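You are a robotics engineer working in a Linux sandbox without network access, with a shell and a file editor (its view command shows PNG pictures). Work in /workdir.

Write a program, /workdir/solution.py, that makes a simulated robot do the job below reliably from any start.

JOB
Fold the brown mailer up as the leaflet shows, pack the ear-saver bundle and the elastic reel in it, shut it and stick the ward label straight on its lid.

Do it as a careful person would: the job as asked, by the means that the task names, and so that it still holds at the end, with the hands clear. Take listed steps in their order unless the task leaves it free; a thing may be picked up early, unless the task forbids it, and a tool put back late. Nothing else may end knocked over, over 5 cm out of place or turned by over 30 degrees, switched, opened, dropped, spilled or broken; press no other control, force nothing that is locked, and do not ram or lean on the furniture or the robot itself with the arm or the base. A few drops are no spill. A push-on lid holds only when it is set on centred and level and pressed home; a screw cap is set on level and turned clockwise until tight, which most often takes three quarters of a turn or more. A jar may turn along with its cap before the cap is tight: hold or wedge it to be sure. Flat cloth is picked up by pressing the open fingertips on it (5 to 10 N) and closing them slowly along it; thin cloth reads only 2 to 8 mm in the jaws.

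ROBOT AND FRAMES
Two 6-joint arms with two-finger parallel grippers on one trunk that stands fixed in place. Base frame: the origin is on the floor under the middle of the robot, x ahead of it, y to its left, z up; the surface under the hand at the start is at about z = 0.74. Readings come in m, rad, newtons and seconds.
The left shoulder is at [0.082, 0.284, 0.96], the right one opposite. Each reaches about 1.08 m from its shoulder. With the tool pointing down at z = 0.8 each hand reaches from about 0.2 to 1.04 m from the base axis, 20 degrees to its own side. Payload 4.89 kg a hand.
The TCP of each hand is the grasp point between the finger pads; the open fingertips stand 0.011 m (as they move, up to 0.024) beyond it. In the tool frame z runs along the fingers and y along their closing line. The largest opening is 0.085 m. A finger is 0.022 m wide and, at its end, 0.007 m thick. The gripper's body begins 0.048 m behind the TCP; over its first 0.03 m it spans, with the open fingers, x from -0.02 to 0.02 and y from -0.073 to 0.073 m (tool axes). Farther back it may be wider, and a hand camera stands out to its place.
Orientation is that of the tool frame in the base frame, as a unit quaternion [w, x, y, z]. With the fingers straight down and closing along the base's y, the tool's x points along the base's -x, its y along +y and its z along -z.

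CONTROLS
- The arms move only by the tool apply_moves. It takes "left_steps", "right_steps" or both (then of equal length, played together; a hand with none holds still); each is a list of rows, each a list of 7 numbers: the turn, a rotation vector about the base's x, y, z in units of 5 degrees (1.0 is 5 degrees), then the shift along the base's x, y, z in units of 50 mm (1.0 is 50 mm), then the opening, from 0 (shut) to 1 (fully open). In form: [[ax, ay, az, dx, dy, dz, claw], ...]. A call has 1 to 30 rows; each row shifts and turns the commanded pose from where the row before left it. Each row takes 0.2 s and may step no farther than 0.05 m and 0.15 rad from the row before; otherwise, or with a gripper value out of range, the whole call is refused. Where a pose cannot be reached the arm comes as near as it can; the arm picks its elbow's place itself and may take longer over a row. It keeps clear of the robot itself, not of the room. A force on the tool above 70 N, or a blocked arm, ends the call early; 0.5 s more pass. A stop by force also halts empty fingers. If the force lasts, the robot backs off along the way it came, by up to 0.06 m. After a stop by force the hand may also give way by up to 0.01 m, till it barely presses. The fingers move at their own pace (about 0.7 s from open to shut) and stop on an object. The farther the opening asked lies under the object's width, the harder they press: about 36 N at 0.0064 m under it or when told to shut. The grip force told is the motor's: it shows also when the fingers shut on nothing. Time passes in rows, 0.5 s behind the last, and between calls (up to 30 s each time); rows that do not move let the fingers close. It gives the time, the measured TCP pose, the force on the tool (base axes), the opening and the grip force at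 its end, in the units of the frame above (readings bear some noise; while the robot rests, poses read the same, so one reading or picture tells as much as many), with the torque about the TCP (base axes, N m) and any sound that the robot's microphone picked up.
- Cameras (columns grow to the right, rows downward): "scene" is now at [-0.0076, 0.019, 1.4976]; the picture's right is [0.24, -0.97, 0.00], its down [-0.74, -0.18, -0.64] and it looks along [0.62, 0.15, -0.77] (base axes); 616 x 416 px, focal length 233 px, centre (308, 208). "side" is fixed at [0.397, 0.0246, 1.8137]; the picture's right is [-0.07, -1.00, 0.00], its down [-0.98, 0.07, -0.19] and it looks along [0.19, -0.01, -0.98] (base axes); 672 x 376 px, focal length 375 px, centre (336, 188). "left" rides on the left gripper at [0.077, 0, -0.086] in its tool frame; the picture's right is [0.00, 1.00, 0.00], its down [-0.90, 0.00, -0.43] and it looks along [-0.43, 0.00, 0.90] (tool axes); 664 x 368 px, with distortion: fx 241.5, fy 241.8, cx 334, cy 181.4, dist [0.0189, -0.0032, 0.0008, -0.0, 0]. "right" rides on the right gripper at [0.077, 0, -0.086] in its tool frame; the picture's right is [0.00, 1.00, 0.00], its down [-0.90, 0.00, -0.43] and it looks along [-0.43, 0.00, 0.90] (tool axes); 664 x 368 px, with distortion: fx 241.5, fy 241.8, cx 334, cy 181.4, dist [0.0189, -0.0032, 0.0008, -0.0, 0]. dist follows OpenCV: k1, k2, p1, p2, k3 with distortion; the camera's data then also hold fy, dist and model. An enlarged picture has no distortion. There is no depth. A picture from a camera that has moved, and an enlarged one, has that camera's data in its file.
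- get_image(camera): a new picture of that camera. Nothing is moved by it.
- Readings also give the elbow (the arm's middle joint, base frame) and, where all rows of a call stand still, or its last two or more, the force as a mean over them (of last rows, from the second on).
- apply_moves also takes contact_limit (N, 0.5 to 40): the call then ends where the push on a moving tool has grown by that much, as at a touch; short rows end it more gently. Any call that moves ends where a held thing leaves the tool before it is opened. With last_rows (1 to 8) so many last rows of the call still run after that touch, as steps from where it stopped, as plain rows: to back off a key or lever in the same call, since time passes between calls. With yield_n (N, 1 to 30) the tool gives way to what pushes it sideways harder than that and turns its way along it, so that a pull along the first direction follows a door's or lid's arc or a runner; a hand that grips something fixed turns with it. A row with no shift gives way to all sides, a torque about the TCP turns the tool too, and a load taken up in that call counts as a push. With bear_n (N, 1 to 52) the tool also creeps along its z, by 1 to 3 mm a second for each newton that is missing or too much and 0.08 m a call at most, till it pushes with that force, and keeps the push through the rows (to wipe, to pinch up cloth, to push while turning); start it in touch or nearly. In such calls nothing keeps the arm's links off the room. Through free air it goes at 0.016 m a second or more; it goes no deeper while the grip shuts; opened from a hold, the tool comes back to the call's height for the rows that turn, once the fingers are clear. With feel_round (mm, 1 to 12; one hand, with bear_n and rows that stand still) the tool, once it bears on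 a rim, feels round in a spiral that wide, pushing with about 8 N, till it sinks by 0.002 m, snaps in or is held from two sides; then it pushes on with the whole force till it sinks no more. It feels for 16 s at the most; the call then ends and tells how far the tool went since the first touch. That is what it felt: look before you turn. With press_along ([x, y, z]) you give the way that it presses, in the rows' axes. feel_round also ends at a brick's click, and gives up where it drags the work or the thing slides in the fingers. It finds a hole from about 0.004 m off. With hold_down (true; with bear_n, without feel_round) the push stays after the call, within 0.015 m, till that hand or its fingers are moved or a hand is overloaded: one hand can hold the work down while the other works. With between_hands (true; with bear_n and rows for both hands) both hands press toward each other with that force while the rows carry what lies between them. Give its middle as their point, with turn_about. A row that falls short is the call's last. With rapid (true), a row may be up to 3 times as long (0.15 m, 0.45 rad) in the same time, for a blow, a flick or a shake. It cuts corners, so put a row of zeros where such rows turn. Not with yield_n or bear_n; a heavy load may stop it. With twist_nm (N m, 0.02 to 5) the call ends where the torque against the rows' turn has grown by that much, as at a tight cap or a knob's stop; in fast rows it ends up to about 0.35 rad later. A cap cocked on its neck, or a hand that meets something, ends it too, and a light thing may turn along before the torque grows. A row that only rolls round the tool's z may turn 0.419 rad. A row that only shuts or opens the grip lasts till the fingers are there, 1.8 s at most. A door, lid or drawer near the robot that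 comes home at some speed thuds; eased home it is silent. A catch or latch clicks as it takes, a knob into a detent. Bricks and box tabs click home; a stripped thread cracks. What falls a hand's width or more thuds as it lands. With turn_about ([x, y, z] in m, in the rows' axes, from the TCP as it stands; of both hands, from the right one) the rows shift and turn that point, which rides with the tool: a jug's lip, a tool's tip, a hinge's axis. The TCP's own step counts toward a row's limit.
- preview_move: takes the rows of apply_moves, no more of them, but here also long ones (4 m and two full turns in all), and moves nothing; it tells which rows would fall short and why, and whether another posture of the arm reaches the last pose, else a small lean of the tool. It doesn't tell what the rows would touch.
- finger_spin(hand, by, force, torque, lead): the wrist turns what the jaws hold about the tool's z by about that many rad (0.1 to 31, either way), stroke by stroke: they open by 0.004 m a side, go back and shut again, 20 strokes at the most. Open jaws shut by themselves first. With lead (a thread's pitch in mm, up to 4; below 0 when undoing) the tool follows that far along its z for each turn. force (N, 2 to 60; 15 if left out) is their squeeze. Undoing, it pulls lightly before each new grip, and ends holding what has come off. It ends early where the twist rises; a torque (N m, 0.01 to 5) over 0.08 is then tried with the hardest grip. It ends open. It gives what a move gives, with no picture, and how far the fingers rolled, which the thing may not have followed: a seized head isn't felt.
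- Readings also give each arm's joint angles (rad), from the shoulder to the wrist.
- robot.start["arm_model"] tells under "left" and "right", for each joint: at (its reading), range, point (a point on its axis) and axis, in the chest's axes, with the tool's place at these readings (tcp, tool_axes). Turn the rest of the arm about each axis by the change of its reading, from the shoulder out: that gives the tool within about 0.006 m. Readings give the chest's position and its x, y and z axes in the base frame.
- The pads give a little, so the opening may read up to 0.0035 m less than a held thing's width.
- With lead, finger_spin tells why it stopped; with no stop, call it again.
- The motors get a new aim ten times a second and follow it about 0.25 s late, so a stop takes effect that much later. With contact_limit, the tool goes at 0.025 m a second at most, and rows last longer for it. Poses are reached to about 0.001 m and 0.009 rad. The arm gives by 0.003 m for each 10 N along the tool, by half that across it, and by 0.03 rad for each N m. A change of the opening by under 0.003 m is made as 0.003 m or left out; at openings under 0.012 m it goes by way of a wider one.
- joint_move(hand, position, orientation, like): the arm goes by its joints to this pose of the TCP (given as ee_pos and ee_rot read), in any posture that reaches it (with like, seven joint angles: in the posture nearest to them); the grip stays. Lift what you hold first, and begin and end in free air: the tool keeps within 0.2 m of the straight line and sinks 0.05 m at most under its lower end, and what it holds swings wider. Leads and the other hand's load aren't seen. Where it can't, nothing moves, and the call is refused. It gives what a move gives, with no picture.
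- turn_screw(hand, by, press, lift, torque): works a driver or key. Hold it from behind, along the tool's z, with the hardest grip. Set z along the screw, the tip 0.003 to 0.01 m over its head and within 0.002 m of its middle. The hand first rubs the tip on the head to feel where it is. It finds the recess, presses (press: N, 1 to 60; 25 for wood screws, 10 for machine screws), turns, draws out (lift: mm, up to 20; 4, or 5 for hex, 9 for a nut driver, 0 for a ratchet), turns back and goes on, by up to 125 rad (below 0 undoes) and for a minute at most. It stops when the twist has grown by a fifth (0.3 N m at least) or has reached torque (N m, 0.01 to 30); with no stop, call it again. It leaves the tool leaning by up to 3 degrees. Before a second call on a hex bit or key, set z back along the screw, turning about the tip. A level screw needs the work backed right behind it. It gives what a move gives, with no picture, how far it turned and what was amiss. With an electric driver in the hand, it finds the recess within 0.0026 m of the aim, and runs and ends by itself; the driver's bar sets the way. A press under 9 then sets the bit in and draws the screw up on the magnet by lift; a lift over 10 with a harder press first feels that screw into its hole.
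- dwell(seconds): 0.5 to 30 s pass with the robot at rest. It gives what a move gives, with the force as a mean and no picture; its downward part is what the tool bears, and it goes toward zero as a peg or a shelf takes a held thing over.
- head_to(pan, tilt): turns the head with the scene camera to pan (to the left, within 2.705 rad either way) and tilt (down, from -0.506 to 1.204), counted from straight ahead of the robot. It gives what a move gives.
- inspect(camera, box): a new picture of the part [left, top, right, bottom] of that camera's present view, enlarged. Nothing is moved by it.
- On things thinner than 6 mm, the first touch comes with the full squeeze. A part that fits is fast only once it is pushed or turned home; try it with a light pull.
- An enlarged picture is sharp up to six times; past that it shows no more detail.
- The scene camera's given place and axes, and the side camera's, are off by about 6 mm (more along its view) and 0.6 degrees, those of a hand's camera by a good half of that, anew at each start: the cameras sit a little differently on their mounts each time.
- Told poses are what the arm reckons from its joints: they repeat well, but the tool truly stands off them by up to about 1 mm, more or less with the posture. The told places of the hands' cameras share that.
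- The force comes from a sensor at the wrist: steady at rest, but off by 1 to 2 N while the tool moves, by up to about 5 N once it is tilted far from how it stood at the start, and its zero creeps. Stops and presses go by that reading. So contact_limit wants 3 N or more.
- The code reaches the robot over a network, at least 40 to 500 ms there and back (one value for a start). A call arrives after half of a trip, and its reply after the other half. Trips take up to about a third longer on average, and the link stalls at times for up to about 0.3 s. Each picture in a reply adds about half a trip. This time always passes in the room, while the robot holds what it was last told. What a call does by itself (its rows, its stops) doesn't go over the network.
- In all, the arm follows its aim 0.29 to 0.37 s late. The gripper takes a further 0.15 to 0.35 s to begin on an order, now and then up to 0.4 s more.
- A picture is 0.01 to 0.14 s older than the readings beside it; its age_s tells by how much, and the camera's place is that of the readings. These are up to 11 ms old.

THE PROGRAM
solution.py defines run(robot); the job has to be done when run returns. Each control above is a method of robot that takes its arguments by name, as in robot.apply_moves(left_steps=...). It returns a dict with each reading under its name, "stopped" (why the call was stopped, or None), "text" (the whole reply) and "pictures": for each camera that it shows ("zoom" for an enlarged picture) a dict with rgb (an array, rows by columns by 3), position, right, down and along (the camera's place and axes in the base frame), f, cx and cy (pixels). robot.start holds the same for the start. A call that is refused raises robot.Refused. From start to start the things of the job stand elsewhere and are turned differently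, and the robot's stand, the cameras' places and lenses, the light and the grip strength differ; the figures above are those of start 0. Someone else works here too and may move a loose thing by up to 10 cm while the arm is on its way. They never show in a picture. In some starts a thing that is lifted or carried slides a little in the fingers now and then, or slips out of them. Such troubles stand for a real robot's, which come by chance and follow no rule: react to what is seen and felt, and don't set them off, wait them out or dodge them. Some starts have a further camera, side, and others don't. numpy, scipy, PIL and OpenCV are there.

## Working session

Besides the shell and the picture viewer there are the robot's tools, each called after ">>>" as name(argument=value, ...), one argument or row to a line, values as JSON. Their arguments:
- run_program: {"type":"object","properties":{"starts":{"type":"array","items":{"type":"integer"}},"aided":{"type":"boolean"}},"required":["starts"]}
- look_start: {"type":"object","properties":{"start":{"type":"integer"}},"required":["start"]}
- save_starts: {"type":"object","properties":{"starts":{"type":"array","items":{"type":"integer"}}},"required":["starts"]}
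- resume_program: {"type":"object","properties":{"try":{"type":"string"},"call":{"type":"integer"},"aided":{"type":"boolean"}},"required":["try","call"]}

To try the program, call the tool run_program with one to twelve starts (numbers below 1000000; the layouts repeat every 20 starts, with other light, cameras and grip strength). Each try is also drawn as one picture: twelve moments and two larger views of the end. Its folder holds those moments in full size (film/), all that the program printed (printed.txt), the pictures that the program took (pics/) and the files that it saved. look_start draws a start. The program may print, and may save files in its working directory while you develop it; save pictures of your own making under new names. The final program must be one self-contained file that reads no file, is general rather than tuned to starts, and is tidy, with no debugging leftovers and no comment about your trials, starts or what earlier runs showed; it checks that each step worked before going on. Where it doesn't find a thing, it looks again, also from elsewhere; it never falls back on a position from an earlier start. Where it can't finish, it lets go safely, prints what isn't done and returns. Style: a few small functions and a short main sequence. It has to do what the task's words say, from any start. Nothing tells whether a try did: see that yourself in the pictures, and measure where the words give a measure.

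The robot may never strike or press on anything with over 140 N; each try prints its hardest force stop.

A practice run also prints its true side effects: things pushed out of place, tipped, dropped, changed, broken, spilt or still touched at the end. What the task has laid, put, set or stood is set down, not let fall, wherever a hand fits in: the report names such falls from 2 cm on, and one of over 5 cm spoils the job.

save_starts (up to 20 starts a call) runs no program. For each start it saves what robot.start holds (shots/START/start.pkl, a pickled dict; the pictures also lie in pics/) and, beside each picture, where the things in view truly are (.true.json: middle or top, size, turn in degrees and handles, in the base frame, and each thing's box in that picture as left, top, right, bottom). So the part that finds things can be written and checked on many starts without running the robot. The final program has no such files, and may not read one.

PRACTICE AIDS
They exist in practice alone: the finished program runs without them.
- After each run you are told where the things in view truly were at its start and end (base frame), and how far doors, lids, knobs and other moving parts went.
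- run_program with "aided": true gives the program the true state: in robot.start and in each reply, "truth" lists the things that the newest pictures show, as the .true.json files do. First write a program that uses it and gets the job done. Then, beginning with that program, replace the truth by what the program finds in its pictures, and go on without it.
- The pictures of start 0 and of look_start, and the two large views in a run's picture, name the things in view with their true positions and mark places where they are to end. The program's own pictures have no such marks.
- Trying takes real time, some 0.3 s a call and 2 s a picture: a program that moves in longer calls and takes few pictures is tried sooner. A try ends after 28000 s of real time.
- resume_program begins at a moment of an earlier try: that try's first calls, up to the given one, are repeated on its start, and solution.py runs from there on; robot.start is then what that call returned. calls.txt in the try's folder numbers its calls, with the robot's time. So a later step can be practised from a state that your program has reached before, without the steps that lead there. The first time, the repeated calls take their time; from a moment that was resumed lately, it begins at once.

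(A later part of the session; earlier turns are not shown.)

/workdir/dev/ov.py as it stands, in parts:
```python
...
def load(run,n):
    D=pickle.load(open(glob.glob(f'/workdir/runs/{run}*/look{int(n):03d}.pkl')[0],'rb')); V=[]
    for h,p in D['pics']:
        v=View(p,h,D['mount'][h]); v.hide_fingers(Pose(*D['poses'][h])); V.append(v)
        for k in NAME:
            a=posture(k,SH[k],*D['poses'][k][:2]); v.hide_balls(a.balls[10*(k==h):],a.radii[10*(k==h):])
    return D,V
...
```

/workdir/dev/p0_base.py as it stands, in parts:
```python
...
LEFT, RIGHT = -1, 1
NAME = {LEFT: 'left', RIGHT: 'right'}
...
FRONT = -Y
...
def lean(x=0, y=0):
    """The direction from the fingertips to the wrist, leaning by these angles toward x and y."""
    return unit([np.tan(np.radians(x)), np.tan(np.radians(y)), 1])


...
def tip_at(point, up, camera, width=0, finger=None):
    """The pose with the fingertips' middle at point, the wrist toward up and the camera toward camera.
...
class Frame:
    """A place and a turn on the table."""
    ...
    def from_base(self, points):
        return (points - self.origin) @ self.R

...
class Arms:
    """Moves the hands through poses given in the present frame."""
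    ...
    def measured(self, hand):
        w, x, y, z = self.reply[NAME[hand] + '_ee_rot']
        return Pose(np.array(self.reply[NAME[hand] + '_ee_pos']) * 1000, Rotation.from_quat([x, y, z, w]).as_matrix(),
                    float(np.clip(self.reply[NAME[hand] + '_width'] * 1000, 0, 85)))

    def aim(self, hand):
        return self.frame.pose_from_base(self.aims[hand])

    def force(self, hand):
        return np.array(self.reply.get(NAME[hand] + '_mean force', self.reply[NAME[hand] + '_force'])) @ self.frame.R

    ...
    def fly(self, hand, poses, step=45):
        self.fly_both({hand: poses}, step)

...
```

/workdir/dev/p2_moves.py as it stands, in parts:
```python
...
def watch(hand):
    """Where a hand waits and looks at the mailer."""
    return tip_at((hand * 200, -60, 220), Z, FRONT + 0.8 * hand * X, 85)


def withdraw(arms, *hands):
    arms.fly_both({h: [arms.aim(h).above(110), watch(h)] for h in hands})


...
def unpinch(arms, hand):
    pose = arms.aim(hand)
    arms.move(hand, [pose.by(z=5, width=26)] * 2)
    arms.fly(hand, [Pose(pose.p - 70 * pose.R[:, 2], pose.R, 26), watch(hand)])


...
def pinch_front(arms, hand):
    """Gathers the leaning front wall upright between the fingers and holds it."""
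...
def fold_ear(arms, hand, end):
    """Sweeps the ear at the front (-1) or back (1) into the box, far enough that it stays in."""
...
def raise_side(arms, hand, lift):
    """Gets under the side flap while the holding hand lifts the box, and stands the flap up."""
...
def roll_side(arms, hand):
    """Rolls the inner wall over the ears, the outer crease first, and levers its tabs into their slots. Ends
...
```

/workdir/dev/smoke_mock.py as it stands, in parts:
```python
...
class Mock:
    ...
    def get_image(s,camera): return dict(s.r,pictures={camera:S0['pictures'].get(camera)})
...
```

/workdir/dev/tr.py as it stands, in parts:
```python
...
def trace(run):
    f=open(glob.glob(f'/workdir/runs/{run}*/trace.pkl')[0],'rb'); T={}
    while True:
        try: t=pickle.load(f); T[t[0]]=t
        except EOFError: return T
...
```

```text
truly, at the end (base frame, m): brown mailer middle [0.635, -0.143, 0.741], turned -70.0 degrees; ear-saver bundle middle [0.609, -0.15, 0.752], turned -70.0 degrees; brown mailer inside top [0.639, -0.142, 0.743], turned -70.0 degrees; elastic reel middle [0.652, -0.137, 0.752], turned -127.0 degrees; ward label middle [0.638, -0.164, 0.804], turned -69.0 degrees; brown mailer right wall top middle [0.67, -0.237, 0.804], turned to 93.6 degrees (shut 90.0, open 0.0); brown mailer left wall top middle [0.6, -0.049, 0.804], turned to 92.4 degrees (shut 90.0, open 0.0); brown mailer right front ear middle [0.64, -0.248, 0.772], turned to 89.5 degrees (shut 90.0, open 0.0); brown mailer left front ear middle [0.571, -0.06, 0.772], turned to 89.5 degrees (shut 90.0, open 0.0); brown mailer right outer wall middle [0.671, -0.24, 0.773], turned to 89.6 degrees (shut 90.0, open 0.0); brown mailer left outer wall middle [0.599, -0.046, 0.773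], turned to 89.6 degrees (shut 90.0, open 0.0); brown mailer right lid wing middle [0.666, -0.224, 0.78], turned to 103.2 degrees (shut 90.0, open 0.0); brown mailer right inner wall middle [0.668, -0.234, 0.773], turned to 85.7 degrees (shut 90.0, open 0.0); brown mailer left lid wing middle [0.606, -0.062, 0.78], turned to 103.2 degrees (shut 90.0, open 0.0); brown mailer left inner wall middle [0.602, -0.053, 0.773], turned to 87.0 degrees (shut 90.0, open 0.0); brown mailer right back ear middle [0.699, -0.227, 0.771], turned to 89.5 degrees (shut 90.0, open 0.0)
truly, parts that move: brown mailer tuck flap turns from 90 (shut) to 0 (open) degrees: -0 at the start, -0 to 112.6 on the way, 88.1 at the end; brown mailer lid turns from 90 (shut) to 0 (open) degrees: -0 at the start, -1.4 to 91.5 on the way, 91.5 at the end; brown mailer left lid wing turns from 90 (shut) to 0 (open) degrees: 0 at the start, 0 to 172 on the way, 103.2 at the end; brown mailer front wall turns from 90 (shut) to 0 (open) degrees: 0 at the start, -0.1 to 133.9 on the way, 89.4 at the end; brown mailer right lid wing turns from 90 (shut) to 0 (open) degrees: 0 at the start, 0 to 172 on the way, 103.2 at the end; brown mailer left front ear turns from 90 (shut) to 0 (open) degrees: -0 at the start, -0.2 to 157.9 on the way, 89.5 at the end; brown mailer back wall turns from 90 (shut) to 0 (open) degrees: -0 at the start, -0.1 to 156.1 on the way, 90.9 at the end; brown mailer right front ear turns from 90 (shut) to 0 (open) degrees: -0 at the start, -0.1 to 161.7 on the way, 89.5 at the end
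Done: finding the things.
Done: folding front and back wall.
Done: folding the side walls.
Done: packing.
Done: shutting the lid.
Done: sticking the label on.
The mailer is folded, packed, shut and labelled.

start 2018: the program ran to its end; ended at 711 s after 274 calls; force stops 0; side effects: none; picture: runs/079_start2018/film.png
truly, at the start (base frame, m): brown mailer middle [0.679, -0.145, 0.741], turned -23.0 degrees; ear-saver bundle middle [0.413, 0.127, 0.749], turned 115.0 degrees; brown mailer inside top [0.681, -0.141, 0.743], turned -23.0 degrees; elastic reel middle [0.484, 0.216, 0.749], turned 97.0 degrees; ward label middle [0.88, -0.427, 0.815], turned -16.0 degrees; brown mailer tuck flap middle [0.781, 0.091, 0.741], turned to -0.0 degrees (shut 90.0, open 0.0); brown mailer left lid wing middle [0.643, 0.061, 0.741], turned to 0.0 degrees (shut 90.0, open 0.0); brown mailer lid middle [0.748, 0.015, 0.741], turned to -0.0 degrees (shut 90.0, open 0.0); brown mailer left front ear middle [0.53, -0.175, 0.741], turned to -0.0 degrees (shut 90.0, open 0.0); brown mailer left back ear middle [0.599, -0.016, 0.741], turned to 0.0 degrees (shut 90.0, open 0.0); brown mailer front wall middle [0.644, -0.225, 0.741], turned to 0.0 degrees (shut 90.0, open 0.0); brown mailer back wall middle [0.714, -0.064, 0.741], turned to -0.0 degrees (shut 90.0, open 0.0); brown mailer left outer wall middle [0.555, -0.091, 0.741], turned to -0.0 degrees (shut 90.0, open 0.0); brown mailer right lid wing middle [0.854, -0.03, 0.741], turned to 0.0 degrees (shut 90.0, open 0.0); leaflet middle [1.018, 0.141, 0.873], turned -48.0 degrees; brown mailer left wall top middle [0.523, -0.077, 0.741], turned to 0.0 degrees (shut 90.0, open 0.0)
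truly, at the end (base frame, m): brown mailer middle [0.631, -0.101, 0.741], turned -80.0 degrees; ear-saver bundle middle [0.606, -0.103, 0.752], turned 100.0 degrees; brown mailer inside top [0.635, -0.101, 0.743], turned -80.0 degrees; elastic reel middle [0.652, -0.097, 0.752], turned 105.0 degrees; ward label middle [0.631, -0.119, 0.804], turned -82.0 degrees; brown mailer left wall top middle [0.613, -0.003, 0.804], turned to 91.8 degrees (shut 90.0, open 0.0); brown mailer right wall top middle [0.648, -0.2, 0.804], turned to 94.0 degrees (shut 90.0, open 0.0); brown mailer right front ear middle [0.617, -0.206, 0.772], turned to 89.5 degrees (shut 90.0, open 0.0); brown mailer left front ear middle [0.582, -0.008, 0.772], turned to 89.5 degrees (shut 90.0, open 0.0); brown mailer right outer wall middle [0.649, -0.203, 0.773], turned to 89.6 degrees (shut 90.0, open 0.0); brown mailer left outer wall middle [0.613, 0.0, 0.773], turned to 89.6 degrees (shut 90.0, open 0.0); brown mailer right lid wing middle [0.647, -0.187, 0.78], turned to 103.2 degrees (shut 90.0, open 0.0); brown mailer left lid wing middle [0.617, -0.016, 0.78], turned to 103.2 degrees (shut 90.0, open 0.0); brown mailer left inner wall middle [0.614, -0.007, 0.773], turned to 87.6 degrees (shut 90.0, open 0.0); brown mailer right inner wall middle [0.647, -0.196, 0.773], turned to 85.3 degrees (shut 90.0, open 0.0); brown mailer left back ear middle [0.644, 0.002, 0.771], turned to 89.5 degrees (shut 90.0, open 0.0)
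truly, parts that move: brown mailer tuck flap turns from 90 (shut) to 0 (open) degrees: -0 at the start, -0 to 113.2 on the way, 88.1 at the end; brown mailer left lid wing turns from 90 (shut) to 0 (open) degrees: 0 at the start, -0.1 to 172 on the way, 103.2 at the end; brown mailer lid turns from 90 (shut) to 0 (open) degrees: -0 at the start, -1.3 to 91.5 on the way, 91.5 at the end; brown mailer left front ear turns from 90 (shut) to 0 (open) degrees: -0 at the start, -0.8 to 156.8 on the way, 89.5 at the end; brown mailer left back ear turns from 90 (shut) to 0 (open) degrees: 0 at the start, -60.7 to 156.2 on the way, 89.5 at the end; brown mailer front wall turns from 90 (shut) to 0 (open) degrees: 0 at the start, 0 to 134.6 on the way, 89.4 at the end; brown mailer back wall turns from 90 (shut) to 0 (open) degrees: -0 at the start, -0 to 156.7 on the way, 90.9 at the end; brown mailer left outer wall turns from 90 (shut) to 0 (open) degrees: -0 at the start, -0 to 90.4 on the way, 89.6 at the end
Done: finding the things.
Done: folding front and back wall.
Done: folding the side walls.
Done: packing.
Done: shutting the lid.
Done: sticking the label on.
The mailer is folded, packed, shut and labelled.

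start 2019: the program ran to its end; ended at 688 s after 293 calls; force stops 0; side effects: none; picture: runs/079_start2019/film.png
truly, at the start (base frame, m): brown mailer middle [0.592, -0.088, 0.741], turned -51.0 degrees; ear-saver bundle middle [0.576, 0.174, 0.749], turned -131.0 degrees; brown mailer inside top [0.595, -0.085, 0.743], turned -51.0 degrees; elastic reel middle [0.395, 0.162, 0.749], turned 111.0 degrees; ward label middle [0.859, -0.359, 0.815], turned -59.0 degrees; brown mailer right front ear middle [0.604, -0.239, 0.741], turned to -0.0 degrees (shut 90.0, open 0.0); brown mailer front wall middle [0.524, -0.143, 0.741], turned to 0.0 degrees (shut 90.0, open 0.0); brown mailer right outer wall middle [0.677, -0.192, 0.741], turned to -0.0 degrees (shut 90.0, open 0.0); brown mailer right wall top middle [0.699, -0.219, 0.741], turned to 0.0 degrees (shut 90.0, open 0.0); brown mailer left lid wing middle [0.655, 0.112, 0.741], turned to 0.0 degrees (shut 90.0, open 0.0); brown mailer right inner wall middle [0.721, -0.246, 0.741], turned to 0.0 degrees (shut 90.0, open 0.0); brown mailer left back ear middle [0.58, 0.064, 0.741], turned to 0.0 degrees (shut 90.0, open 0.0); brown mailer left inner wall middle [0.463, 0.07, 0.741], turned to 0.0 degrees (shut 90.0, open 0.0); brown mailer left front ear middle [0.446, -0.046, 0.741], turned to -0.0 degrees (shut 90.0, open 0.0); brown mailer left wall top middle [0.485, 0.044, 0.741], turned to 0.0 degrees (shut 90.0, open 0.0); brown mailer right back ear middle [0.738, -0.13, 0.741], turned to 0.0 degrees (shut 90.0, open 0.0)
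truly, at the end (base frame, m): brown mailer middle [0.598, -0.06, 0.741], turned -64.0 degrees; ear-saver bundle middle [0.573, -0.071, 0.752], turned -64.0 degrees; brown mailer inside top [0.602, -0.058, 0.743], turned -64.0 degrees; elastic reel middle [0.615, -0.052, 0.752], turned 51.0 degrees; ward label middle [0.604, -0.08, 0.804], turned -64.0 degrees; brown mailer left wall top middle [0.554, 0.03, 0.804], turned to 92.1 degrees (shut 90.0, open 0.0); brown mailer right wall top middle [0.642, -0.15, 0.804], turned to 93.5 degrees (shut 90.0, open 0.0); brown mailer left front ear middle [0.526, 0.016, 0.772], turned to 89.5 degrees (shut 90.0, open 0.0); brown mailer right front ear middle [0.613, -0.164, 0.772], turned to 89.5 degrees (shut 90.0, open 0.0); brown mailer left outer wall middle [0.553, 0.033, 0.773], turned to 89.6 degrees (shut 90.0, open 0.0); brown mailer right outer wall middle [0.643, -0.153, 0.773], turned to 89.6 degrees (shut 90.0, open 0.0); brown mailer left lid wing middle [0.561, 0.018, 0.78], turned to 103.2 degrees (shut 90.0, open 0.0); brown mailer left inner wall middle [0.556, 0.027, 0.773], turned to 87.3 degrees (shut 90.0, open 0.0); brown mailer right lid wing middle [0.637, -0.138, 0.78], turned to 103.2 degrees (shut 90.0, open 0.0); brown mailer right inner wall middle [0.64, -0.147, 0.773], turned to 85.9 degrees (shut 90.0, open 0.0); brown mailer left back ear middle [0.582, 0.043, 0.771], turned to 89.5 degrees (shut 90.0, open 0.0)
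truly, parts that move: brown mailer right front ear turns from 90 (shut) to 0 (open) degrees: -0 at the start, -0.5 to 160.7 on the way, 89.5 at the end; brown mailer front wall turns from 90 (shut) to 0 (open) degrees: 0 at the start, 0 to 134.5 on the way, 89.4 at the end; brown mailer right outer wall turns from 90 (shut) to 0 (open) degrees: -0 at the start, -0 to 90.4 on the way, 89.6 at the end; brown mailer right wall top turns from 90 (shut) to 0 (open) degrees: 0 at the start, -0.9 to 98 on the way, 93.5 at the end; brown mailer left lid wing turns from 90 (shut) to 0 (open) degrees: 0 at the start, 0 to 172 on the way, 103.2 at the end; brown mailer right inner wall turns from 90 (shut) to 0 (open) degrees: 0 at the start, 0 to 97.2 on the way, 85.9 at the end; brown mailer left back ear turns from 90 (shut) to 0 (open) degrees: 0 at the start, -63 to 151.1 on the way, 89.5 at the end; brown mailer left inner wall turns from 90 (shut) to 0 (open) degrees: 0 at the start, 0 to 103.4 on the way, 87.3 at the end
Done: finding the things.
Done: folding front and back wall.
Done: folding the side walls.
Done: packing.
Done: shutting the lid.
Done: sticking the label on.
The mailer is folded, packed, shut and labelled.

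start 2023: the program ran to its end; ended at 967 s after 369 calls; force stops 1, the hardest at 70 N; side effects: none; picture: runs/079_start2023/film.png
truly, at the start (base frame, m): brown mailer middle [0.332, -0.404, 0.741], turned -76.0 degrees; ear-saver bundle middle [0.3, -0.061, 0.749], turned -128.0 degrees; brown mailer inside top [0.336, -0.403, 0.743], turned -76.0 degrees; elastic reel middle [0.514, -0.084, 0.749], turned -74.0 degrees; ward label middle [0.501, -0.753, 0.815], turned -54.0 degrees; brown mailer right wall top middle [0.374, -0.569, 0.741], turned to 0.0 degrees (shut 90.0, open 0.0); brown mailer right inner wall middle [0.383, -0.602, 0.741], turned to 0.0 degrees (shut 90.0, open 0.0); brown mailer right outer wall middle [0.365, -0.535, 0.741], turned to -0.0 degrees (shut 90.0, open 0.0); brown mailer right back ear middle [0.447, -0.504, 0.741], turned to 0.0 degrees (shut 90.0, open 0.0); brown mailer right front ear middle [0.279, -0.547, 0.741], turned to -0.0 degrees (shut 90.0, open 0.0); brown mailer left lid wing middle [0.473, -0.249, 0.741], turned to 0.0 degrees (shut 90.0, open 0.0); brown mailer left back ear middle [0.385, -0.261, 0.741], turned to 0.0 degrees (shut 90.0, open 0.0); label feeder middle [0.54, -0.724, 0.777], turned -54.0 degrees; brown mailer right lid wing middle [0.53, -0.472, 0.741], turned to 0.0 degrees (shut 90.0, open 0.0); brown mailer left inner wall middle [0.281, -0.206, 0.741], turned to 0.0 degrees (shut 90.0, open 0.0); brown mailer back wall middle [0.417, -0.382, 0.741], turned to -0.0 degrees (shut 90.0, open 0.0)
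truly, at the end (base frame, m): brown mailer middle [0.519, -0.104, 0.741], turned -114.0 degrees; ear-saver bundle middle [0.496, -0.093, 0.752], turned -113.0 degrees; brown mailer inside top [0.522, -0.106, 0.743], turned -114.0 degrees; elastic reel middle [0.538, -0.112, 0.752], turned 11.0 degrees; ward label middle [0.509, -0.121, 0.804], turned -115.0 degrees; brown mailer left wall top middle [0.56, -0.013, 0.804], turned to 92.4 degrees (shut 90.0, open 0.0); brown mailer right wall top middle [0.478, -0.196, 0.804], turned to 92.5 degrees (shut 90.0, open 0.0); brown mailer left front ear middle [0.531, 0.0, 0.772], turned to 89.5 degrees (shut 90.0, open 0.0); brown mailer right front ear middle [0.449, -0.183, 0.772], turned to 89.5 degrees (shut 90.0, open 0.0); brown mailer left outer wall middle [0.561, -0.01, 0.773], turned to 89.6 degrees (shut 90.0, open 0.0); brown mailer right outer wall middle [0.476, -0.199, 0.773], turned to 89.6 degrees (shut 90.0, open 0.0); brown mailer left lid wing middle [0.556, -0.026, 0.78], turned to 103.2 degrees (shut 90.0, open 0.0); brown mailer left inner wall middle [0.558, -0.017, 0.773], turned to 86.9 degrees (shut 90.0, open 0.0); brown mailer right lid wing middle [0.484, -0.184, 0.78], turned to 103.2 degrees (shut 90.0, open 0.0); brown mailer right inner wall middle [0.479, -0.192, 0.773], turned to 86.9 degrees (shut 90.0, open 0.0); brown mailer left back ear middle [0.588, -0.026, 0.771], turned to 89.5 degrees (shut 90.0, open 0.0)
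truly, parts that move: brown mailer right wall top turns from 90 (shut) to 0 (open) degrees: 0 at the start, 0 to 98.3 on the way, 92.5 at the end; brown mailer right inner wall turns from 90 (shut) to 0 (open) degrees: 0 at the start, 0 to 109.9 on the way, 86.9 at the end; brown mailer right outer wall turns from 90 (shut) to 0 (open) degrees: -0 at the start, -0 to 90.4 on the way, 89.6 at the end; brown mailer right back ear turns from 90 (shut) to 0 (open) degrees: 0 at the start, -64.7 to 154.1 on the way, 89.5 at the end; brown mailer right front ear turns from 90 (shut) to 0 (open) degrees: -0 at the start, -0.6 to 157.8 on the way, 89.5 at the end; brown mailer left lid wing turns from 90 (shut) to 0 (open) degrees: 0 at the start, 0 to 172 on the way, 103.2 at the end; brown mailer left back ear turns from 90 (shut) to 0 (open) degrees: 0 at the start, -64.3 to 155.7 on the way, 89.5 at the end; brown mailer right lid wing turns from 90 (shut) to 0 (open) degrees: 0 at the start, -0.1 to 172 on the way, 103.2 at the end
Done: finding the things.
Done: folding front and back wall.
Done: folding the side walls.
Done: packing.
Done: shutting the lid.
Done: sticking the label on.
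The mailer is folded, packed, shut and labelled.

start 2026: the program ran to its end; ended at 733 s after 269 calls; force stops 0; side effects: none; picture: runs/079_start2026/film.png
truly, at the start (base frame, m): brown mailer middle [0.487, -0.344, 0.741], turned -83.0 degrees; ear-saver bundle middle [0.702, -0.015, 0.749], turned -1.0 degrees; brown mailer inside top [0.491, -0.343, 0.743], turned -83.0 degrees; elastic reel middle [0.577, -0.093, 0.749], turned 73.0 degrees; ward label middle [0.565, -0.657, 0.815], turned -111.0 degrees; brown mailer left inner wall middle [0.463, -0.141, 0.741], turned to 0.0 degrees (shut 90.0, open 0.0); brown mailer left wall top middle [0.467, -0.175, 0.741], turned to 0.0 degrees (shut 90.0, open 0.0); brown mailer left outer wall middle [0.471, -0.21, 0.741], turned to -0.0 degrees (shut 90.0, open 0.0); brown mailer left back ear middle [0.558, -0.209, 0.741], turned to 0.0 degrees (shut 90.0, open 0.0); brown mailer right front ear middle [0.416, -0.478, 0.741], turned to -0.0 degrees (shut 90.0, open 0.0); brown mailer left front ear middle [0.386, -0.23, 0.741], turned to -0.0 degrees (shut 90.0, open 0.0); brown mailer right wall top middle [0.508, -0.512, 0.741], turned to 0.0 degrees (shut 90.0, open 0.0); brown mailer right inner wall middle [0.512, -0.546, 0.741], turned to 0.0 degrees (shut 90.0, open 0.0); brown mailer right outer wall middle [0.504, -0.478, 0.741], turned to -0.0 degrees (shut 90.0, open 0.0); brown mailer left lid wing middle [0.647, -0.208, 0.741], turned to 0.0 degrees (shut 90.0, open 0.0); brown mailer front wall middle [0.4, -0.354, 0.741], turned to 0.0 degrees (shut 90.0, open 0.0)
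truly, at the end (base frame, m): brown mailer middle [0.488, -0.155, 0.741], turned -114.0 degrees; ear-saver bundle middle [0.465, -0.141, 0.752], turned -114.0 degrees; brown mailer inside top [0.492, -0.156, 0.743], turned -114.0 degrees; elastic reel middle [0.507, -0.163, 0.752], turned 75.0 degrees; ward label middle [0.478, -0.173, 0.804], turned -114.0 degrees; brown mailer right wall top middle [0.447, -0.246, 0.804], turned to 93.0 degrees (shut 90.0, open 0.0); brown mailer left wall top middle [0.529, -0.064, 0.804], turned to 92.2 degrees (shut 90.0, open 0.0); brown mailer left front ear middle [0.5, -0.05, 0.772], turned to 89.5 degrees (shut 90.0, open 0.0); brown mailer right front ear middle [0.418, -0.233, 0.772], turned to 89.5 degrees (shut 90.0, open 0.0); brown mailer right outer wall middle [0.445, -0.249, 0.773], turned to 89.6 degrees (shut 90.0, open 0.0); brown mailer left outer wall middle [0.531, -0.06, 0.773], turned to 89.6 degrees (shut 90.0, open 0.0); brown mailer right lid wing middle [0.453, -0.234, 0.78], turned to 103.2 degrees (shut 90.0, open 0.0); brown mailer left lid wing middle [0.525, -0.076, 0.78], turned to 103.2 degrees (shut 90.0, open 0.0); brown mailer right inner wall middle [0.448, -0.243, 0.773], turned to 86.3 degrees (shut 90.0, open 0.0); brown mailer left inner wall middle [0.528, -0.067, 0.773], turned to 87.1 degrees (shut 90.0, open 0.0); brown mailer right back ear middle [0.475, -0.259, 0.771], turned to 89.5 degrees (shut 90.0, open 0.0)
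truly, parts that move: brown mailer left inner wall turns from 90 (shut) to 0 (open) degrees: 0 at the start, 0 to 99 on the way, 87.1 at the end; brown mailer left wall top turns from 90 (shut) to 0 (open) degrees: 0 at the start, -0.9 to 98.8 on the way, 92.2 at the end; brown mailer left outer wall turns from 90 (shut) to 0 (open) degrees: -0 at the start, -0 to 90.4 on the way, 89.6 at the end; brown mailer left back ear turns from 90 (shut) to 0 (open) degrees: 0 at the start, -64 to 157.3 on the way, 89.5 at the end; brown mailer right front ear turns from 90 (shut) to 0 (open) degrees: -0 at the start, -0.4 to 159.7 on the way, 89.5 at the end; brown mailer left front ear turns from 90 (shut) to 0 (open) degrees: -0 at the start, -0.3 to 158.6 on the way, 89.5 at the end; brown mailer right wall top turns from 90 (shut) to 0 (open) degrees: 0 at the start, 0 to 98 on the way, 93 at the end; brown mailer right inner wall turns from 90 (shut) to 0 (open) degrees: 0 at the start, 0 to 97.8 on the way, 86.3 at the end
Done: finding the things.
Done: folding front and back wall.
Done: folding the side walls.
Done: packing.
Done: shutting the lid.
Done: sticking the label on.
The mailer is folded, packed, shut and labelled.
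```

View /workdir/runs/079_start2012/film.png

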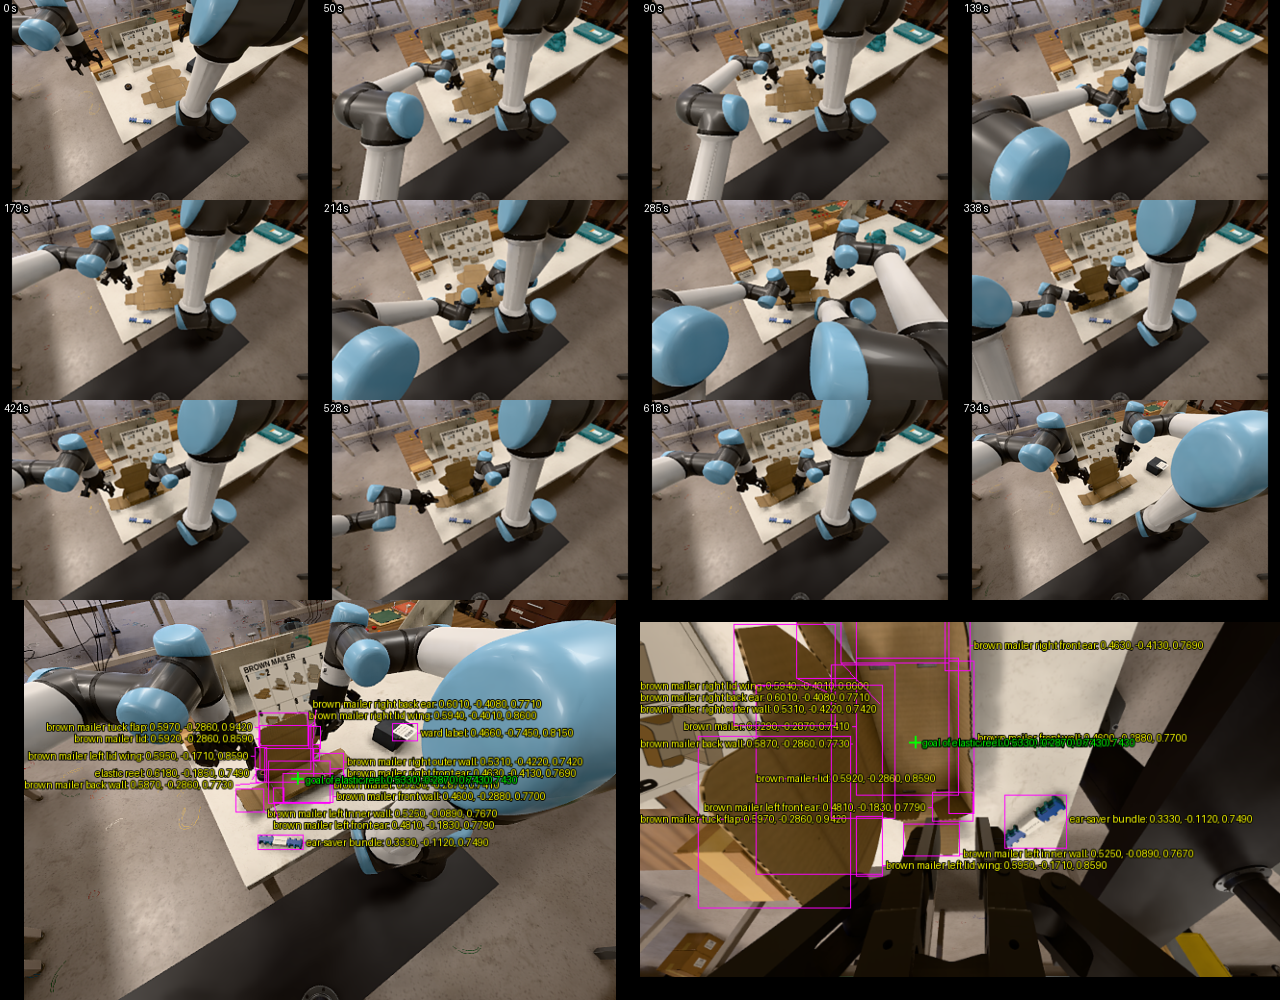

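```bash
cd /workdir; ls runs/079_start2012/pics/*.png | xargs -n1 basename | tr '\n' ' '; awk '{printf "%s:%s%s ", $1,$2,substr($4,1,1)}' runs/079_start2012/calls.txt | cut -c1-3500
```

```text
000_left.png 000_right.png 000_scene.png 000_side.png 002_left.png 003_right.png 005_left.png 007_right.png 010_left.png 011_right.png 019_left.png 020_right.png 023_left.png 024_right.png 032_left.png 033_right.png 037_left.png 038_right.png 041_left.png 042_right.png 044_left.png 045_right.png 072_left.png 100_left.png 114_left.png 115_right.png 126_left.png 127_right.png 129_left.png 130_right.png 136_left.png 146_left.png 183_left.png 184_right.png 190_left.png 200_left.png 236_left.png 237_right.png 242_left.png 252_left.png 288_left.png 289_right.png 295_left.png 305_left.png 340_left.png 341_right.png 1:2.5a 2:2.6g 3:2.9g 4:4.9a 5:5.0g 6:5.3g 7:37.6a 8:37.7g 9:38.0g 10:41.8a 11:43.9a 12:48.7a 13:49.6a 14:52.8a 15:52.9g 16:53.1g 17:78.4a 18:78.5g 19:78.8g 20:82.5a 21:84.7a 22:89.0a 23:89.9a 24:92.4a 25:92.5g 26:92.8g 27:118.5a 28:121.0a 29:121.1g 30:121.4g 31:125.0a 32:125.1g 33:125.4g 34:127.5a 35:127.6g 36:127.8g 37:132.3a 38:133.8a 39:134.7a 40:137.4a 41:139.5a 42:140.4a 43:144.9a 44:146.8a 45:149.0a 46:150.9a 47:152.4a 48:153.4a 49:154.3a 50:158.4a 51:160.7a 52:162.4a 53:164.2a 54:166.1a 55:169.8a 56:172.9a 57:175.2a 58:175.4g 59:178.9a 60:180.4a 61:181.3a 62:183.9a 63:186.2a 64:187.2a 65:191.8a 66:193.7a 67:195.2a 68:197.1a 69:198.7a 70:199.6a 71:200.5a 72:201.4a 73:202.3a 74:206.5a 75:208.8a 76:210.5a 77:212.2a 78:214.2a 79:217.9a 80:221.0a 81:223.3a 82:223.4g 83:227.0a 84:228.6a 85:229.7a 86:233.8a 87:235.6a 88:241.5a 89:260.1d 90:263.0a 91:265.6a 92:268.1a 93:268.2g 94:268.4g 95:285.5a 96:287.2a 97:293.8a 98:294.9a 99:296.9a 100:300.4a 101:302.1a 102:304.7a 103:304.8g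 104:305.0g 105:315.8a 106:315.9g 107:316.2g 108:319.6a 109:321.3a 110:328.0a 111:329.2a 112:329.3g 113:332.6a 114:334.7a 115:338.3a 116:340.2a 117:342.3a 118:346.4a 119:348.3a 120:351.1a 121:351.1g 122:355.2a 123:357.2a 124:358.7a 125:361.4a 126:365.2a 127:367.7a 128:369.8a 129:371.7a 130:373.1a 131:374.5a 132:375.6a 133:376.7a 134:377.8a 135:379.8a 136:381.1a 137:382.5a 138:383.6a 139:384.7a 140:385.9a 141:387.4a 142:388.7a 143:390.0a 144:391.1a 145:392.2a 146:393.4a 147:395.3a 148:396.6a 149:398.4a 150:399.9a 151:401.9a 152:405.2a 153:408.9a 154:411.7a 155:411.8g 156:412.0g 157:415.5a 158:417.2a 159:423.9a 160:425.1a 161:425.2g 162:428.6a 163:430.5a 164:434.0a 165:435.9a 166:438.1a 167:442.2a 168:444.1a 169:446.8a 170:446.9g 171:452.0a 172:453.4a 173:454.9a 174:457.6a 175:461.3a 176:463.9a 177:466.0a 178:467.9a 179:469.2a 180:470.5a 181:471.6a 182:472.8a 183:473.9a 184:475.8a 185:477.1a 186:478.4a 187:479.6a 188:480.7a 189:481.8a 190:483.8a 191:485.1a 192:486.4a 193:487.5a 194:488.6a 195:489.8a 196:491.7a 197:493.0a 198:494.8a 199:496.3a 200:497.6a 201:500.9a 202:504.6a 203:507.4a 204:507.5g 205:507.8g 206:512.2a 207:513.9a 208:520.5a 209:521.6a 210:521.8g 211:528.4a 212:530.5a 213:534.6a 214:536.5a 215:538.7a 216:542.8a 217:544.7a 218:547.4a 219:547.5g 220:554.1a 221:555.4a 222:556.9a 223:559.7a 224:563.4a 225:565.9a 226:568.0a 227:570.0a 228:571.3a 229:572.6a 230:573.7a 231:574.8a 232:575.9a 233:577.9a 234:579.2a 235:580.5a 236:581.6a 237:582.8a 238:583.9a 239:585.2a 240:586.5a 241:587.9a 242:589.0a 243:590.1a 244:591.2a 245:593.1a 246:594.5a 247:595.6a 248:597.1a 249:598.4a 250:601.7a 251:605.4a 252:608.2a 253:608.3g 254:608.8g 255:616.2a 256:617.9a 257:624.6a 258:625.7a 259:625.8g 260:632.0a 261:633.9a 262:638.0a 263:640.0a 264:642.2a 265:646.3a 266:648.2a 267:651.1a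 268:651.2g 269:657.7a 270:659.0a 271:660.5a 272:663.2a 273:667.0a 274:669.5a 275:671.6a 276:673.5a 277:674.9a 278:676.2a 279:677.3a 280:678.4a 281:679.5a 282:681.4a 283:682.8a 284:684.1a 285:685.2a 286:686.3a 287:687.4a 288:688.8a 289:690.1a 290:691.4a 291:693.1a 292:694.2a 293:695.4a 294:697.3a 295:698.6a 296:699.8a 297:701.3a 298:703.2a 299:706.7a 300:710.5a 301:713.2a 302:713.4g 303:713.6g 304:717.9a 305:719.8a 306:726.8a 307:728.5a 308:730.2a 309:734.4a 
```

```bash
cd /workdir; cat > /tmp/s.py <<'EOF'
from PIL import Image,ImageDraw
import sys
d='runs/079_start2012/pics/'; ns='002_left 019_left 044_left 100_left 114_left 126_left 129_left 136_left 146_left 183_left 184_right 200_left'.split()
W,H=531,294; S=Image.new('RGB',(W*3,H*4))
for i,n in enumerate(ns):
    im=Image.open(d+n+'.png').convert('RGB').resize((W,H)); ImageDraw.Draw(im).text((4,4),n,fill=(255,0,0)); S.paste(im,(i%3*W,i//3*H))
S.save('/tmp/s.png')
EOF
python /tmp/s.py
```

```text
(no output)
```

View /tmp/s.png

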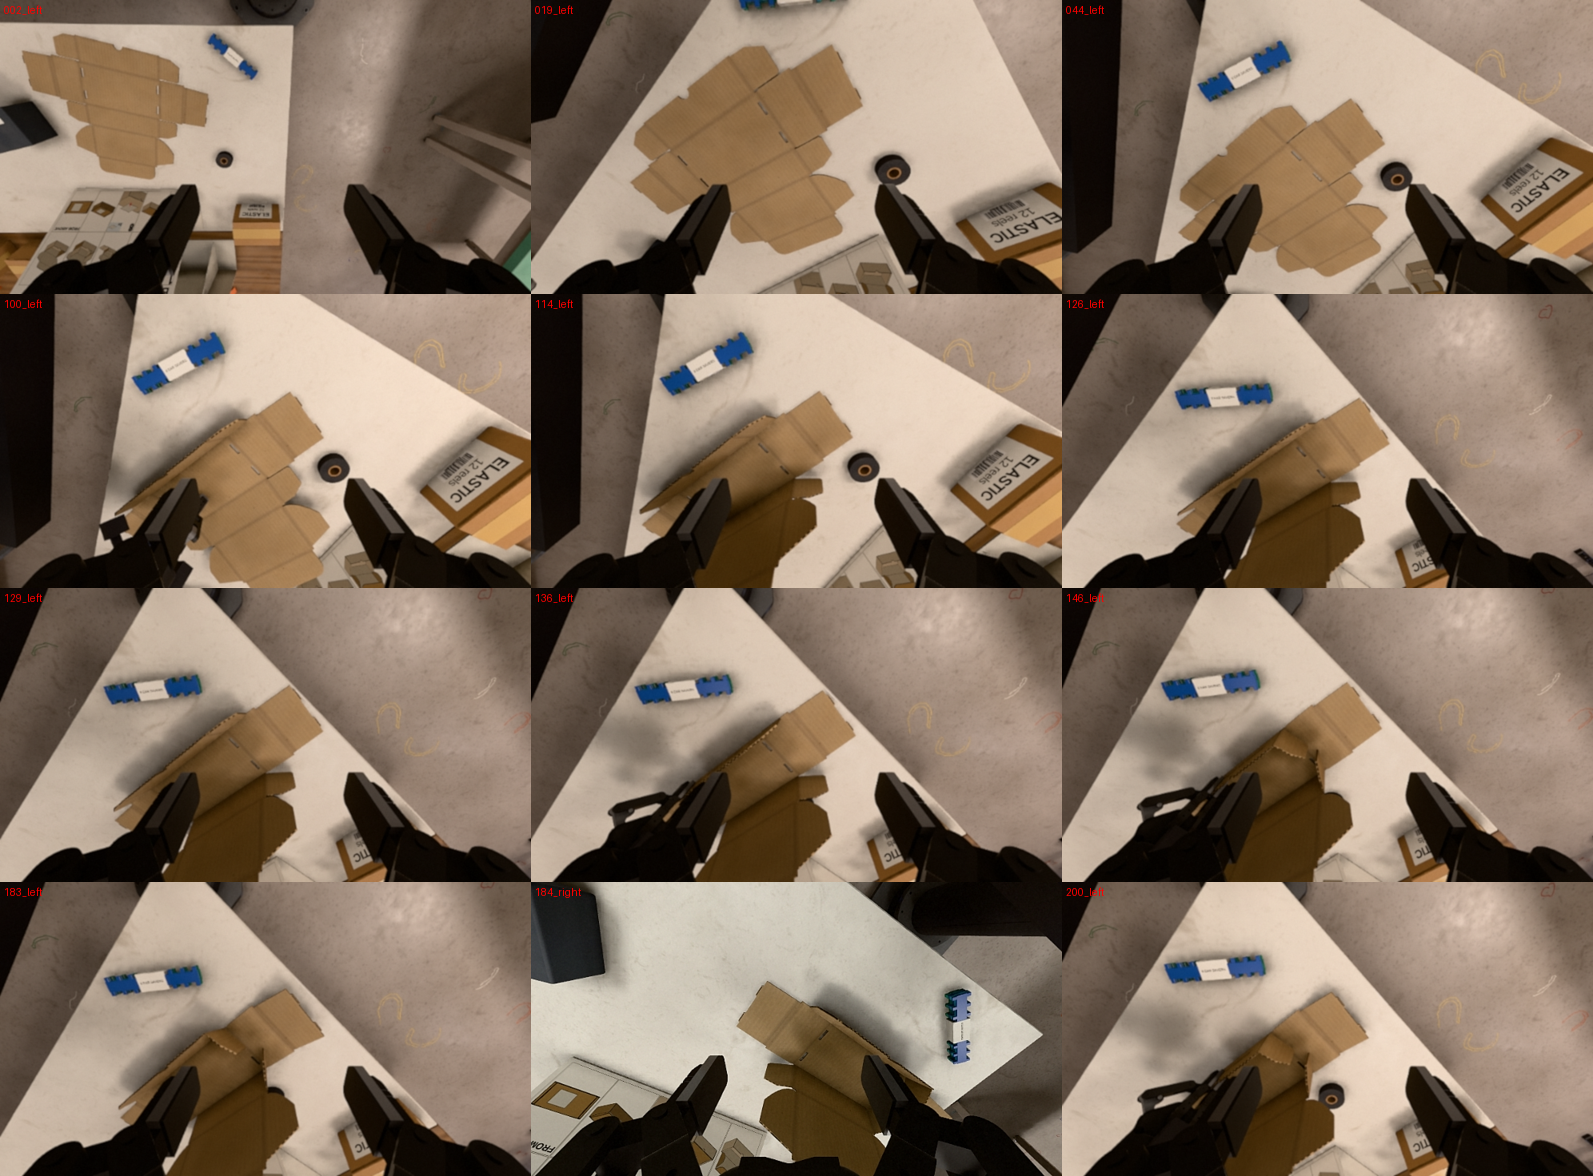

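```bash
cd /workdir; cat > /tmp/exp.py <<'EOF'

def run(robot):
    arms=Arms(robot); T={}
    def peek(tag):
        for cam in ('scene',):
            r=robot.get_image(camera=cam)
            for t in r.get('truth') or []: T[t['name'].replace('brown mailer ','')]=t
        m=T['brown mailer']; fr=Frame(m['centre'][0]*1e3,m['centre'][1]*1e3,m['yaw'])
        print(tag,np.round(fr.place),m.get('tilt'),' '.join(f"{''.join(x[0] for x in k.split())}={t['now']:.0f}" for k,t in sorted(T.items()) if 'now' in t and abs(t['now'])>1.5 and 'right' not in k),
              'reel',np.round(fr.from_base(np.array(T['elastic reel']['centre'])*1e3)) if 'elastic reel' in T else '', 'tip',np.round(fr.from_base(arms.measured(LEFT).tip)),'F',np.round(arms.force(LEFT)),np.round(arms.force(RIGHT)))
        return fr
    for t in robot.get_image(camera='side').get('truth') or []: T[t['name'].replace('brown mailer ','')]=t
    arms.frame=peek('start'); arms.aims[RIGHT]=arms.aims[RIGHT]._replace(width=0)
    f=arms.frame; aim=arms.aim(LEFT); print('watch off',np.round(aim.p-watch(LEFT).p,1))
    play=arms.play
    def p(paths,**o):
        while any(paths.values()):
            play({h:q[:7] for h,q in paths.items()},**o); paths={h:q[7:] for h,q in paths.items()}; peek('m')
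    arms.play=p
    raise_side(arms,LEFT,45)
    arms.play=lambda paths,**o:(play(paths,**o),peek('r'))
    class Stop(Exception): pass
    n=[0]
    def q(paths,**o):
        play(paths,**o); peek('r'); n[0]+=1
        if n[0]==2: raise Stop
    arms.play=q
    with suppress(Stop): roll_side(arms,LEFT)
EOF
cat dev/p0_base.py dev/p1_view.py dev/p2_moves.py /tmp/exp.py > solution.py; python -m py_compile solution.py
```

```text
(no output)
```

>>> resume_program(
  try="079_start2012",
  call=121,
  aided=true,
)

```text
start 2012: the program ran to its end; ended at 370 s after 19 calls; force stops 0; side effects: sp mailer front is still touched; picture: runs/080_start2012/film.png
truly, at the start (base frame, m): brown mailer middle [0.424, -0.432, 0.741], turned -103.0 degrees; ear-saver bundle middle [0.333, -0.112, 0.749], turned 51.0 degrees; brown mailer inside top [0.428, -0.433, 0.743], turned -103.0 degrees; elastic reel middle [0.635, -0.163, 0.749], turned -76.0 degrees; ward label middle [0.466, -0.745, 0.815], turned -76.0 degrees; label feeder middle [0.512, -0.734, 0.777], turned -76.0 degrees; brown mailer right lid wing middle [0.568, -0.584, 0.741], turned to 0.0 degrees (shut 90.0, open 0.0); brown mailer right back ear middle [0.48, -0.574, 0.741], turned to 0.0 degrees (shut 90.0, open 0.0); brown mailer lid middle [0.594, -0.472, 0.741], turned to -0.0 degrees (shut 90.0, open 0.0); brown mailer back wall middle [0.51, -0.452, 0.741], turned to -0.0 degrees (shut 90.0, open 0.0); brown mailer right outer wall middle [0.393, -0.564, 0.741], turned to -0.0 degrees (shut 90.0, open 0.0); brown mailer right wall top middle [0.385, -0.598, 0.741], turned to 0.0 degrees (shut 90.0, open 0.0); brown mailer right inner wall middle [0.378, -0.631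, 0.741], turned to 0.0 degrees (shut 90.0, open 0.0); brown mailer tuck flap middle [0.674, -0.49, 0.741], turned to -0.0 degrees (shut 90.0, open 0.0); brown mailer right front ear middle [0.311, -0.534, 0.741], turned to -0.0 degrees (shut 90.0, open 0.0); brown mailer left lid wing middle [0.62, -0.36, 0.741], turned to 0.0 degrees (shut 90.0, open 0.0)
truly, at the end (base frame, m): brown mailer middle [0.498, -0.212, 0.742], turned -97.0 degrees; ear-saver bundle middle [0.333, -0.112, 0.749], turned 51.0 degrees; brown mailer inside top [0.502, -0.212, 0.743], turned -97.0 degrees; elastic reel middle [0.635, -0.163, 0.749], turned -76.0 degrees; ward label middle [0.466, -0.745, 0.815], turned -76.0 degrees; brown mailer front wall middle [0.441, -0.205, 0.773], turned to 89.8 degrees (shut 90.0, open 0.0); brown mailer left front ear middle [0.479, -0.102, 0.772], turned to 75.5 degrees (shut 90.0, open 0.0); brown mailer left back ear middle [0.549, -0.107, 0.774], turned to 64.6 degrees (shut 90.0, open 0.0); brown mailer left outer wall middle [0.515, -0.078, 0.744], turned to 5.0 degrees (shut 90.0, open 0.0); brown mailer left lid wing middle [0.584, -0.107, 0.859], turned to 0.1 degrees (shut 90.0, open 0.0); brown mailer right front ear middle [0.426, -0.329, 0.772], turned to -0.2 degrees (shut 90.0, open 0.0); brown mailer left wall top middle [0.519, -0.044, 0.748], turned to 16.9 degrees (shut 90.0, open 0.0); brown mailer left inner wall middle [0.523, -0.012, 0.761], turned to -1.0 degrees (shut 90.0, open 0.0); brown mailer right outer wall middle [0.481, -0.346, 0.742], turned to 0.1 degrees (shut 90.0, open 0.0); brown mailer back wall middle [0.558, -0.22, 0.773], turned to 82.1 degrees (shut 90.0, open 0.0); brown mailer lid middle [0.57, -0.221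, 0.858], turned to 0.1 degrees (shut 90.0, open 0.0)
truly, parts that move: brown mailer right lid wing turns from 90 (shut) to 0 (open) degrees: 0 at the start, 0 to 0.7 on the way, 0.6 at the end; brown mailer right back ear turns from 90 (shut) to 0 (open) degrees: 0 at the start, -64.4 to 0.4 on the way, -31.4 at the end; brown mailer lid turns from 90 (shut) to 0 (open) degrees: -0 at the start, -0.4 to 1.5 on the way, 0.1 at the end; brown mailer back wall turns from 90 (shut) to 0 (open) degrees: -0 at the start, -0.1 to 157.7 on the way, 82.1 at the end; brown mailer right outer wall turns from 90 (shut) to 0 (open) degrees: -0 at the start, -0 to 1.2 on the way, 0.1 at the end; brown mailer right wall top turns from 90 (shut) to 0 (open) degrees: 0 at the start, 0 to 0 on the way, 0 at the end; brown mailer right inner wall turns from 90 (shut) to 0 (open) degrees: 0 at the start, 0 to 0 on the way, 0 at the end; brown mailer tuck flap turns from 90 (shut) to 0 (open) degrees: -0 at the start, -0 to -0 on the way, -0 at the end
start [ 499. -206.  -97.] 0 bw=90 fw=89 lbe=65 lfe=75 reel [-59. 130.   9.] tip [-204.  -52.  220.] F [ 0. -0. -1.] [-1. -1. -0.]
watch off [-4.3  8.  -0.2]
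m [ 495. -206.  -97.] 21 bw=89 fw=68 lbe=65 lfe=75 reel [-60. 134.   9.] tip [-244.  -20.   78.] F [ 1.  1. -1.] [ 1. -1. -1.]
m [ 495. -206.  -97.] 22 bw=89 fw=68 lbe=65 lfe=75 reel [-60. 134.   9.] tip [-249.  -16.    5.] F [ 1. -0. -1.] [ 1. -1. -1.]
m [ 493. -212.  -97.] 21 bw=89 fw=69 lbe=64 lfe=75 low=2 reel [-66. 135.   9.] tip [-228.  -14.    5.] F [ 1.  0. -2.] [ 0. -0. -1.]
m [ 498. -212.  -97.] 0 bw=87 fw=90 lbe=64 lfe=75 liw=7 low=13 lwt=8 reel [-65. 130.   9.] tip [-225.  -17.   22.] F [ 0.  0. -2.] [ 1. -1. -0.]
m [ 498. -212.  -97.] 0 bw=81 fw=90 lbe=65 lfe=76 low=5 lwt=17 reel [-65. 130.   9.] tip [-159.    0.  101.] F [ 1. -1. -1.] [-1. -1.  3.]
m [ 497. -212.  -97.] 0 bw=81 fw=90 lbe=65 lfe=76 low=5 lwt=17 reel [-65. 131.   9.] tip [-117.    1.  113.] F [ 0.  1. -1.] [ 0. -1.  3.]
r [ 498. -212.  -97.] 0 bw=82 fw=90 lbe=65 lfe=76 low=5 lwt=17 reel [-65. 130.   9.] tip [-72.   0.  65.] F [-1. -0. -2.] [ 0. -2.  2.]
r [ 498. -212.  -97.] 0 bw=82 fw=90 lbe=65 lfe=76 low=5 lwt=17 reel [-65. 130.   9.] tip [-104.    0.   56.] F [-0.  0. -0.] [ 2. -2.  2.]
```

```bash
cd /workdir; grep -h fold_ears runs/075_*/log.txt | grep -o "bw=[0-9]*\|[lr][bf]e=[4-9][0-9]" | sort | uniq -c | tr '\n' ' '; echo
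python - <<'EOF'
import pickle,glob,numpy as np
for d in sorted(glob.glob('runs/075_*'))[:10]:
    f=open(d+'/trace.pkl','rb'); out=[]
    try:
        while True:
            n,st,kw,r=pickle.load(f)
            if 'pinch_front pinch' in st and 'slide' not in st and len(out)<2: out.append((n,[round(r[h+'_force'][2]) for h in('left','right')],[round(r[h+'_width']*1e3,1) for h in('left','right')],[round(r[h+'_grasp_force']) for h in('left','right')]))
            if 'raise_side' in st and len(out)==2: out.append(last)
            last=(n,[round(r[h+'_force'][2]) for h in('left','right')])
    except EOFError: pass
    print(d[-4:],out[1:])
EOF
cat > /tmp/exp.py <<'EOF'

def run(robot):
    arms=Arms(robot); T={}
    def peek(tag):
        for t in robot.get_image(camera='scene').get('truth') or []: T[t['name'].replace('brown mailer ','')]=t
        m=T['brown mailer']; fr=Frame(m['centre'][0]*1e3,m['centre'][1]*1e3,m['yaw'])
        print(tag,np.round(fr.place),m.get('tilt'),' '.join(f"{''.join(x[0] for x in k.split())}={t['now']:.0f}" for k,t in sorted(T.items()) if 'now' in t and abs(t['now'])>1.5 and 'right' not in k),
              'tips',*[np.round(fr.from_base(arms.measured(h).tip)) for h in NAME],'w %.1f g %.0f'%(arms.measured(RIGHT).width,arms.reply['right_grasp_force']),'F',np.round(arms.force(LEFT)),np.round(arms.force(RIGHT)))
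        return fr
    for t in robot.get_image(camera='side').get('truth') or []: T[t['name'].replace('brown mailer ','')]=t
    arms.frame=peek('start'); arms.aims[RIGHT]=arms.aims[RIGHT]._replace(width=0)
    unpinch(arms,RIGHT); arms.frame=peek('free'); pinch_front(arms,RIGHT); arms.frame=peek('pinched')
    arms.fly(LEFT, [tip_at((-200, -60, 120), lean(-45), FRONT)])
    play=arms.play
    arms.play=lambda paths,**o:(play(paths,**o),peek('e'))
    fold_ear(arms,LEFT,1)
    arms.play=play; withdraw(arms,LEFT); arms.frame=peek('ears')
    raise_side(arms,LEFT,45); peek('raised')
EOF
cat dev/p0_base.py dev/p1_view.py dev/p2_moves.py /tmp/exp.py > solution.py; python -m py_compile solution.py
```

```text
      3 bw=85       2 bw=86       1 lbe=66       1 lbe=70       1 lbe=77       1 lbe=78       2 lbe=79       1 lbe=81       1 lbe=84       1 lfe=73       2 lfe=78       1 lfe=80       2 lfe=81       1 lfe=82       1 lfe=85       1 rbe=78       1 rbe=79       1 rbe=83       1 rfe=80       2 rfe=82 
1003 [(129, [13, 0], [3.1, 85.3], [9, 0]), (138, [11, 0])]
1006 [(105, [0, 21], [85.2, 2.7], [0, 39]), (114, [1, 21])]
1011 []
1012 [(129, [14, -2], [2.7, 85.3], [22, 0]), (138, [14, -2])]
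1013 [(175, [15, 0], [2.7, 84.8], [39, 0]), (184, [15, 0])]
1031 [(149, [1, 8], [85.2, 2.7], [0, 22]), (158, [0, 5])]
1033 [(234, [0, 8], [84.7, 3.8], [0, 5]), (243, [0, 4])]
1040 [(133, [0, 5], [85.2, 5.6], [0, 4]), (142, [0, 0])]
1042 [(113, [1, 8], [85.3, 2.7], [0, 18]), (122, [0, 8])]
1049 [(101, [0, 14], [85.3, 2.7], [0, 18]), (110, [0, 14])]
```

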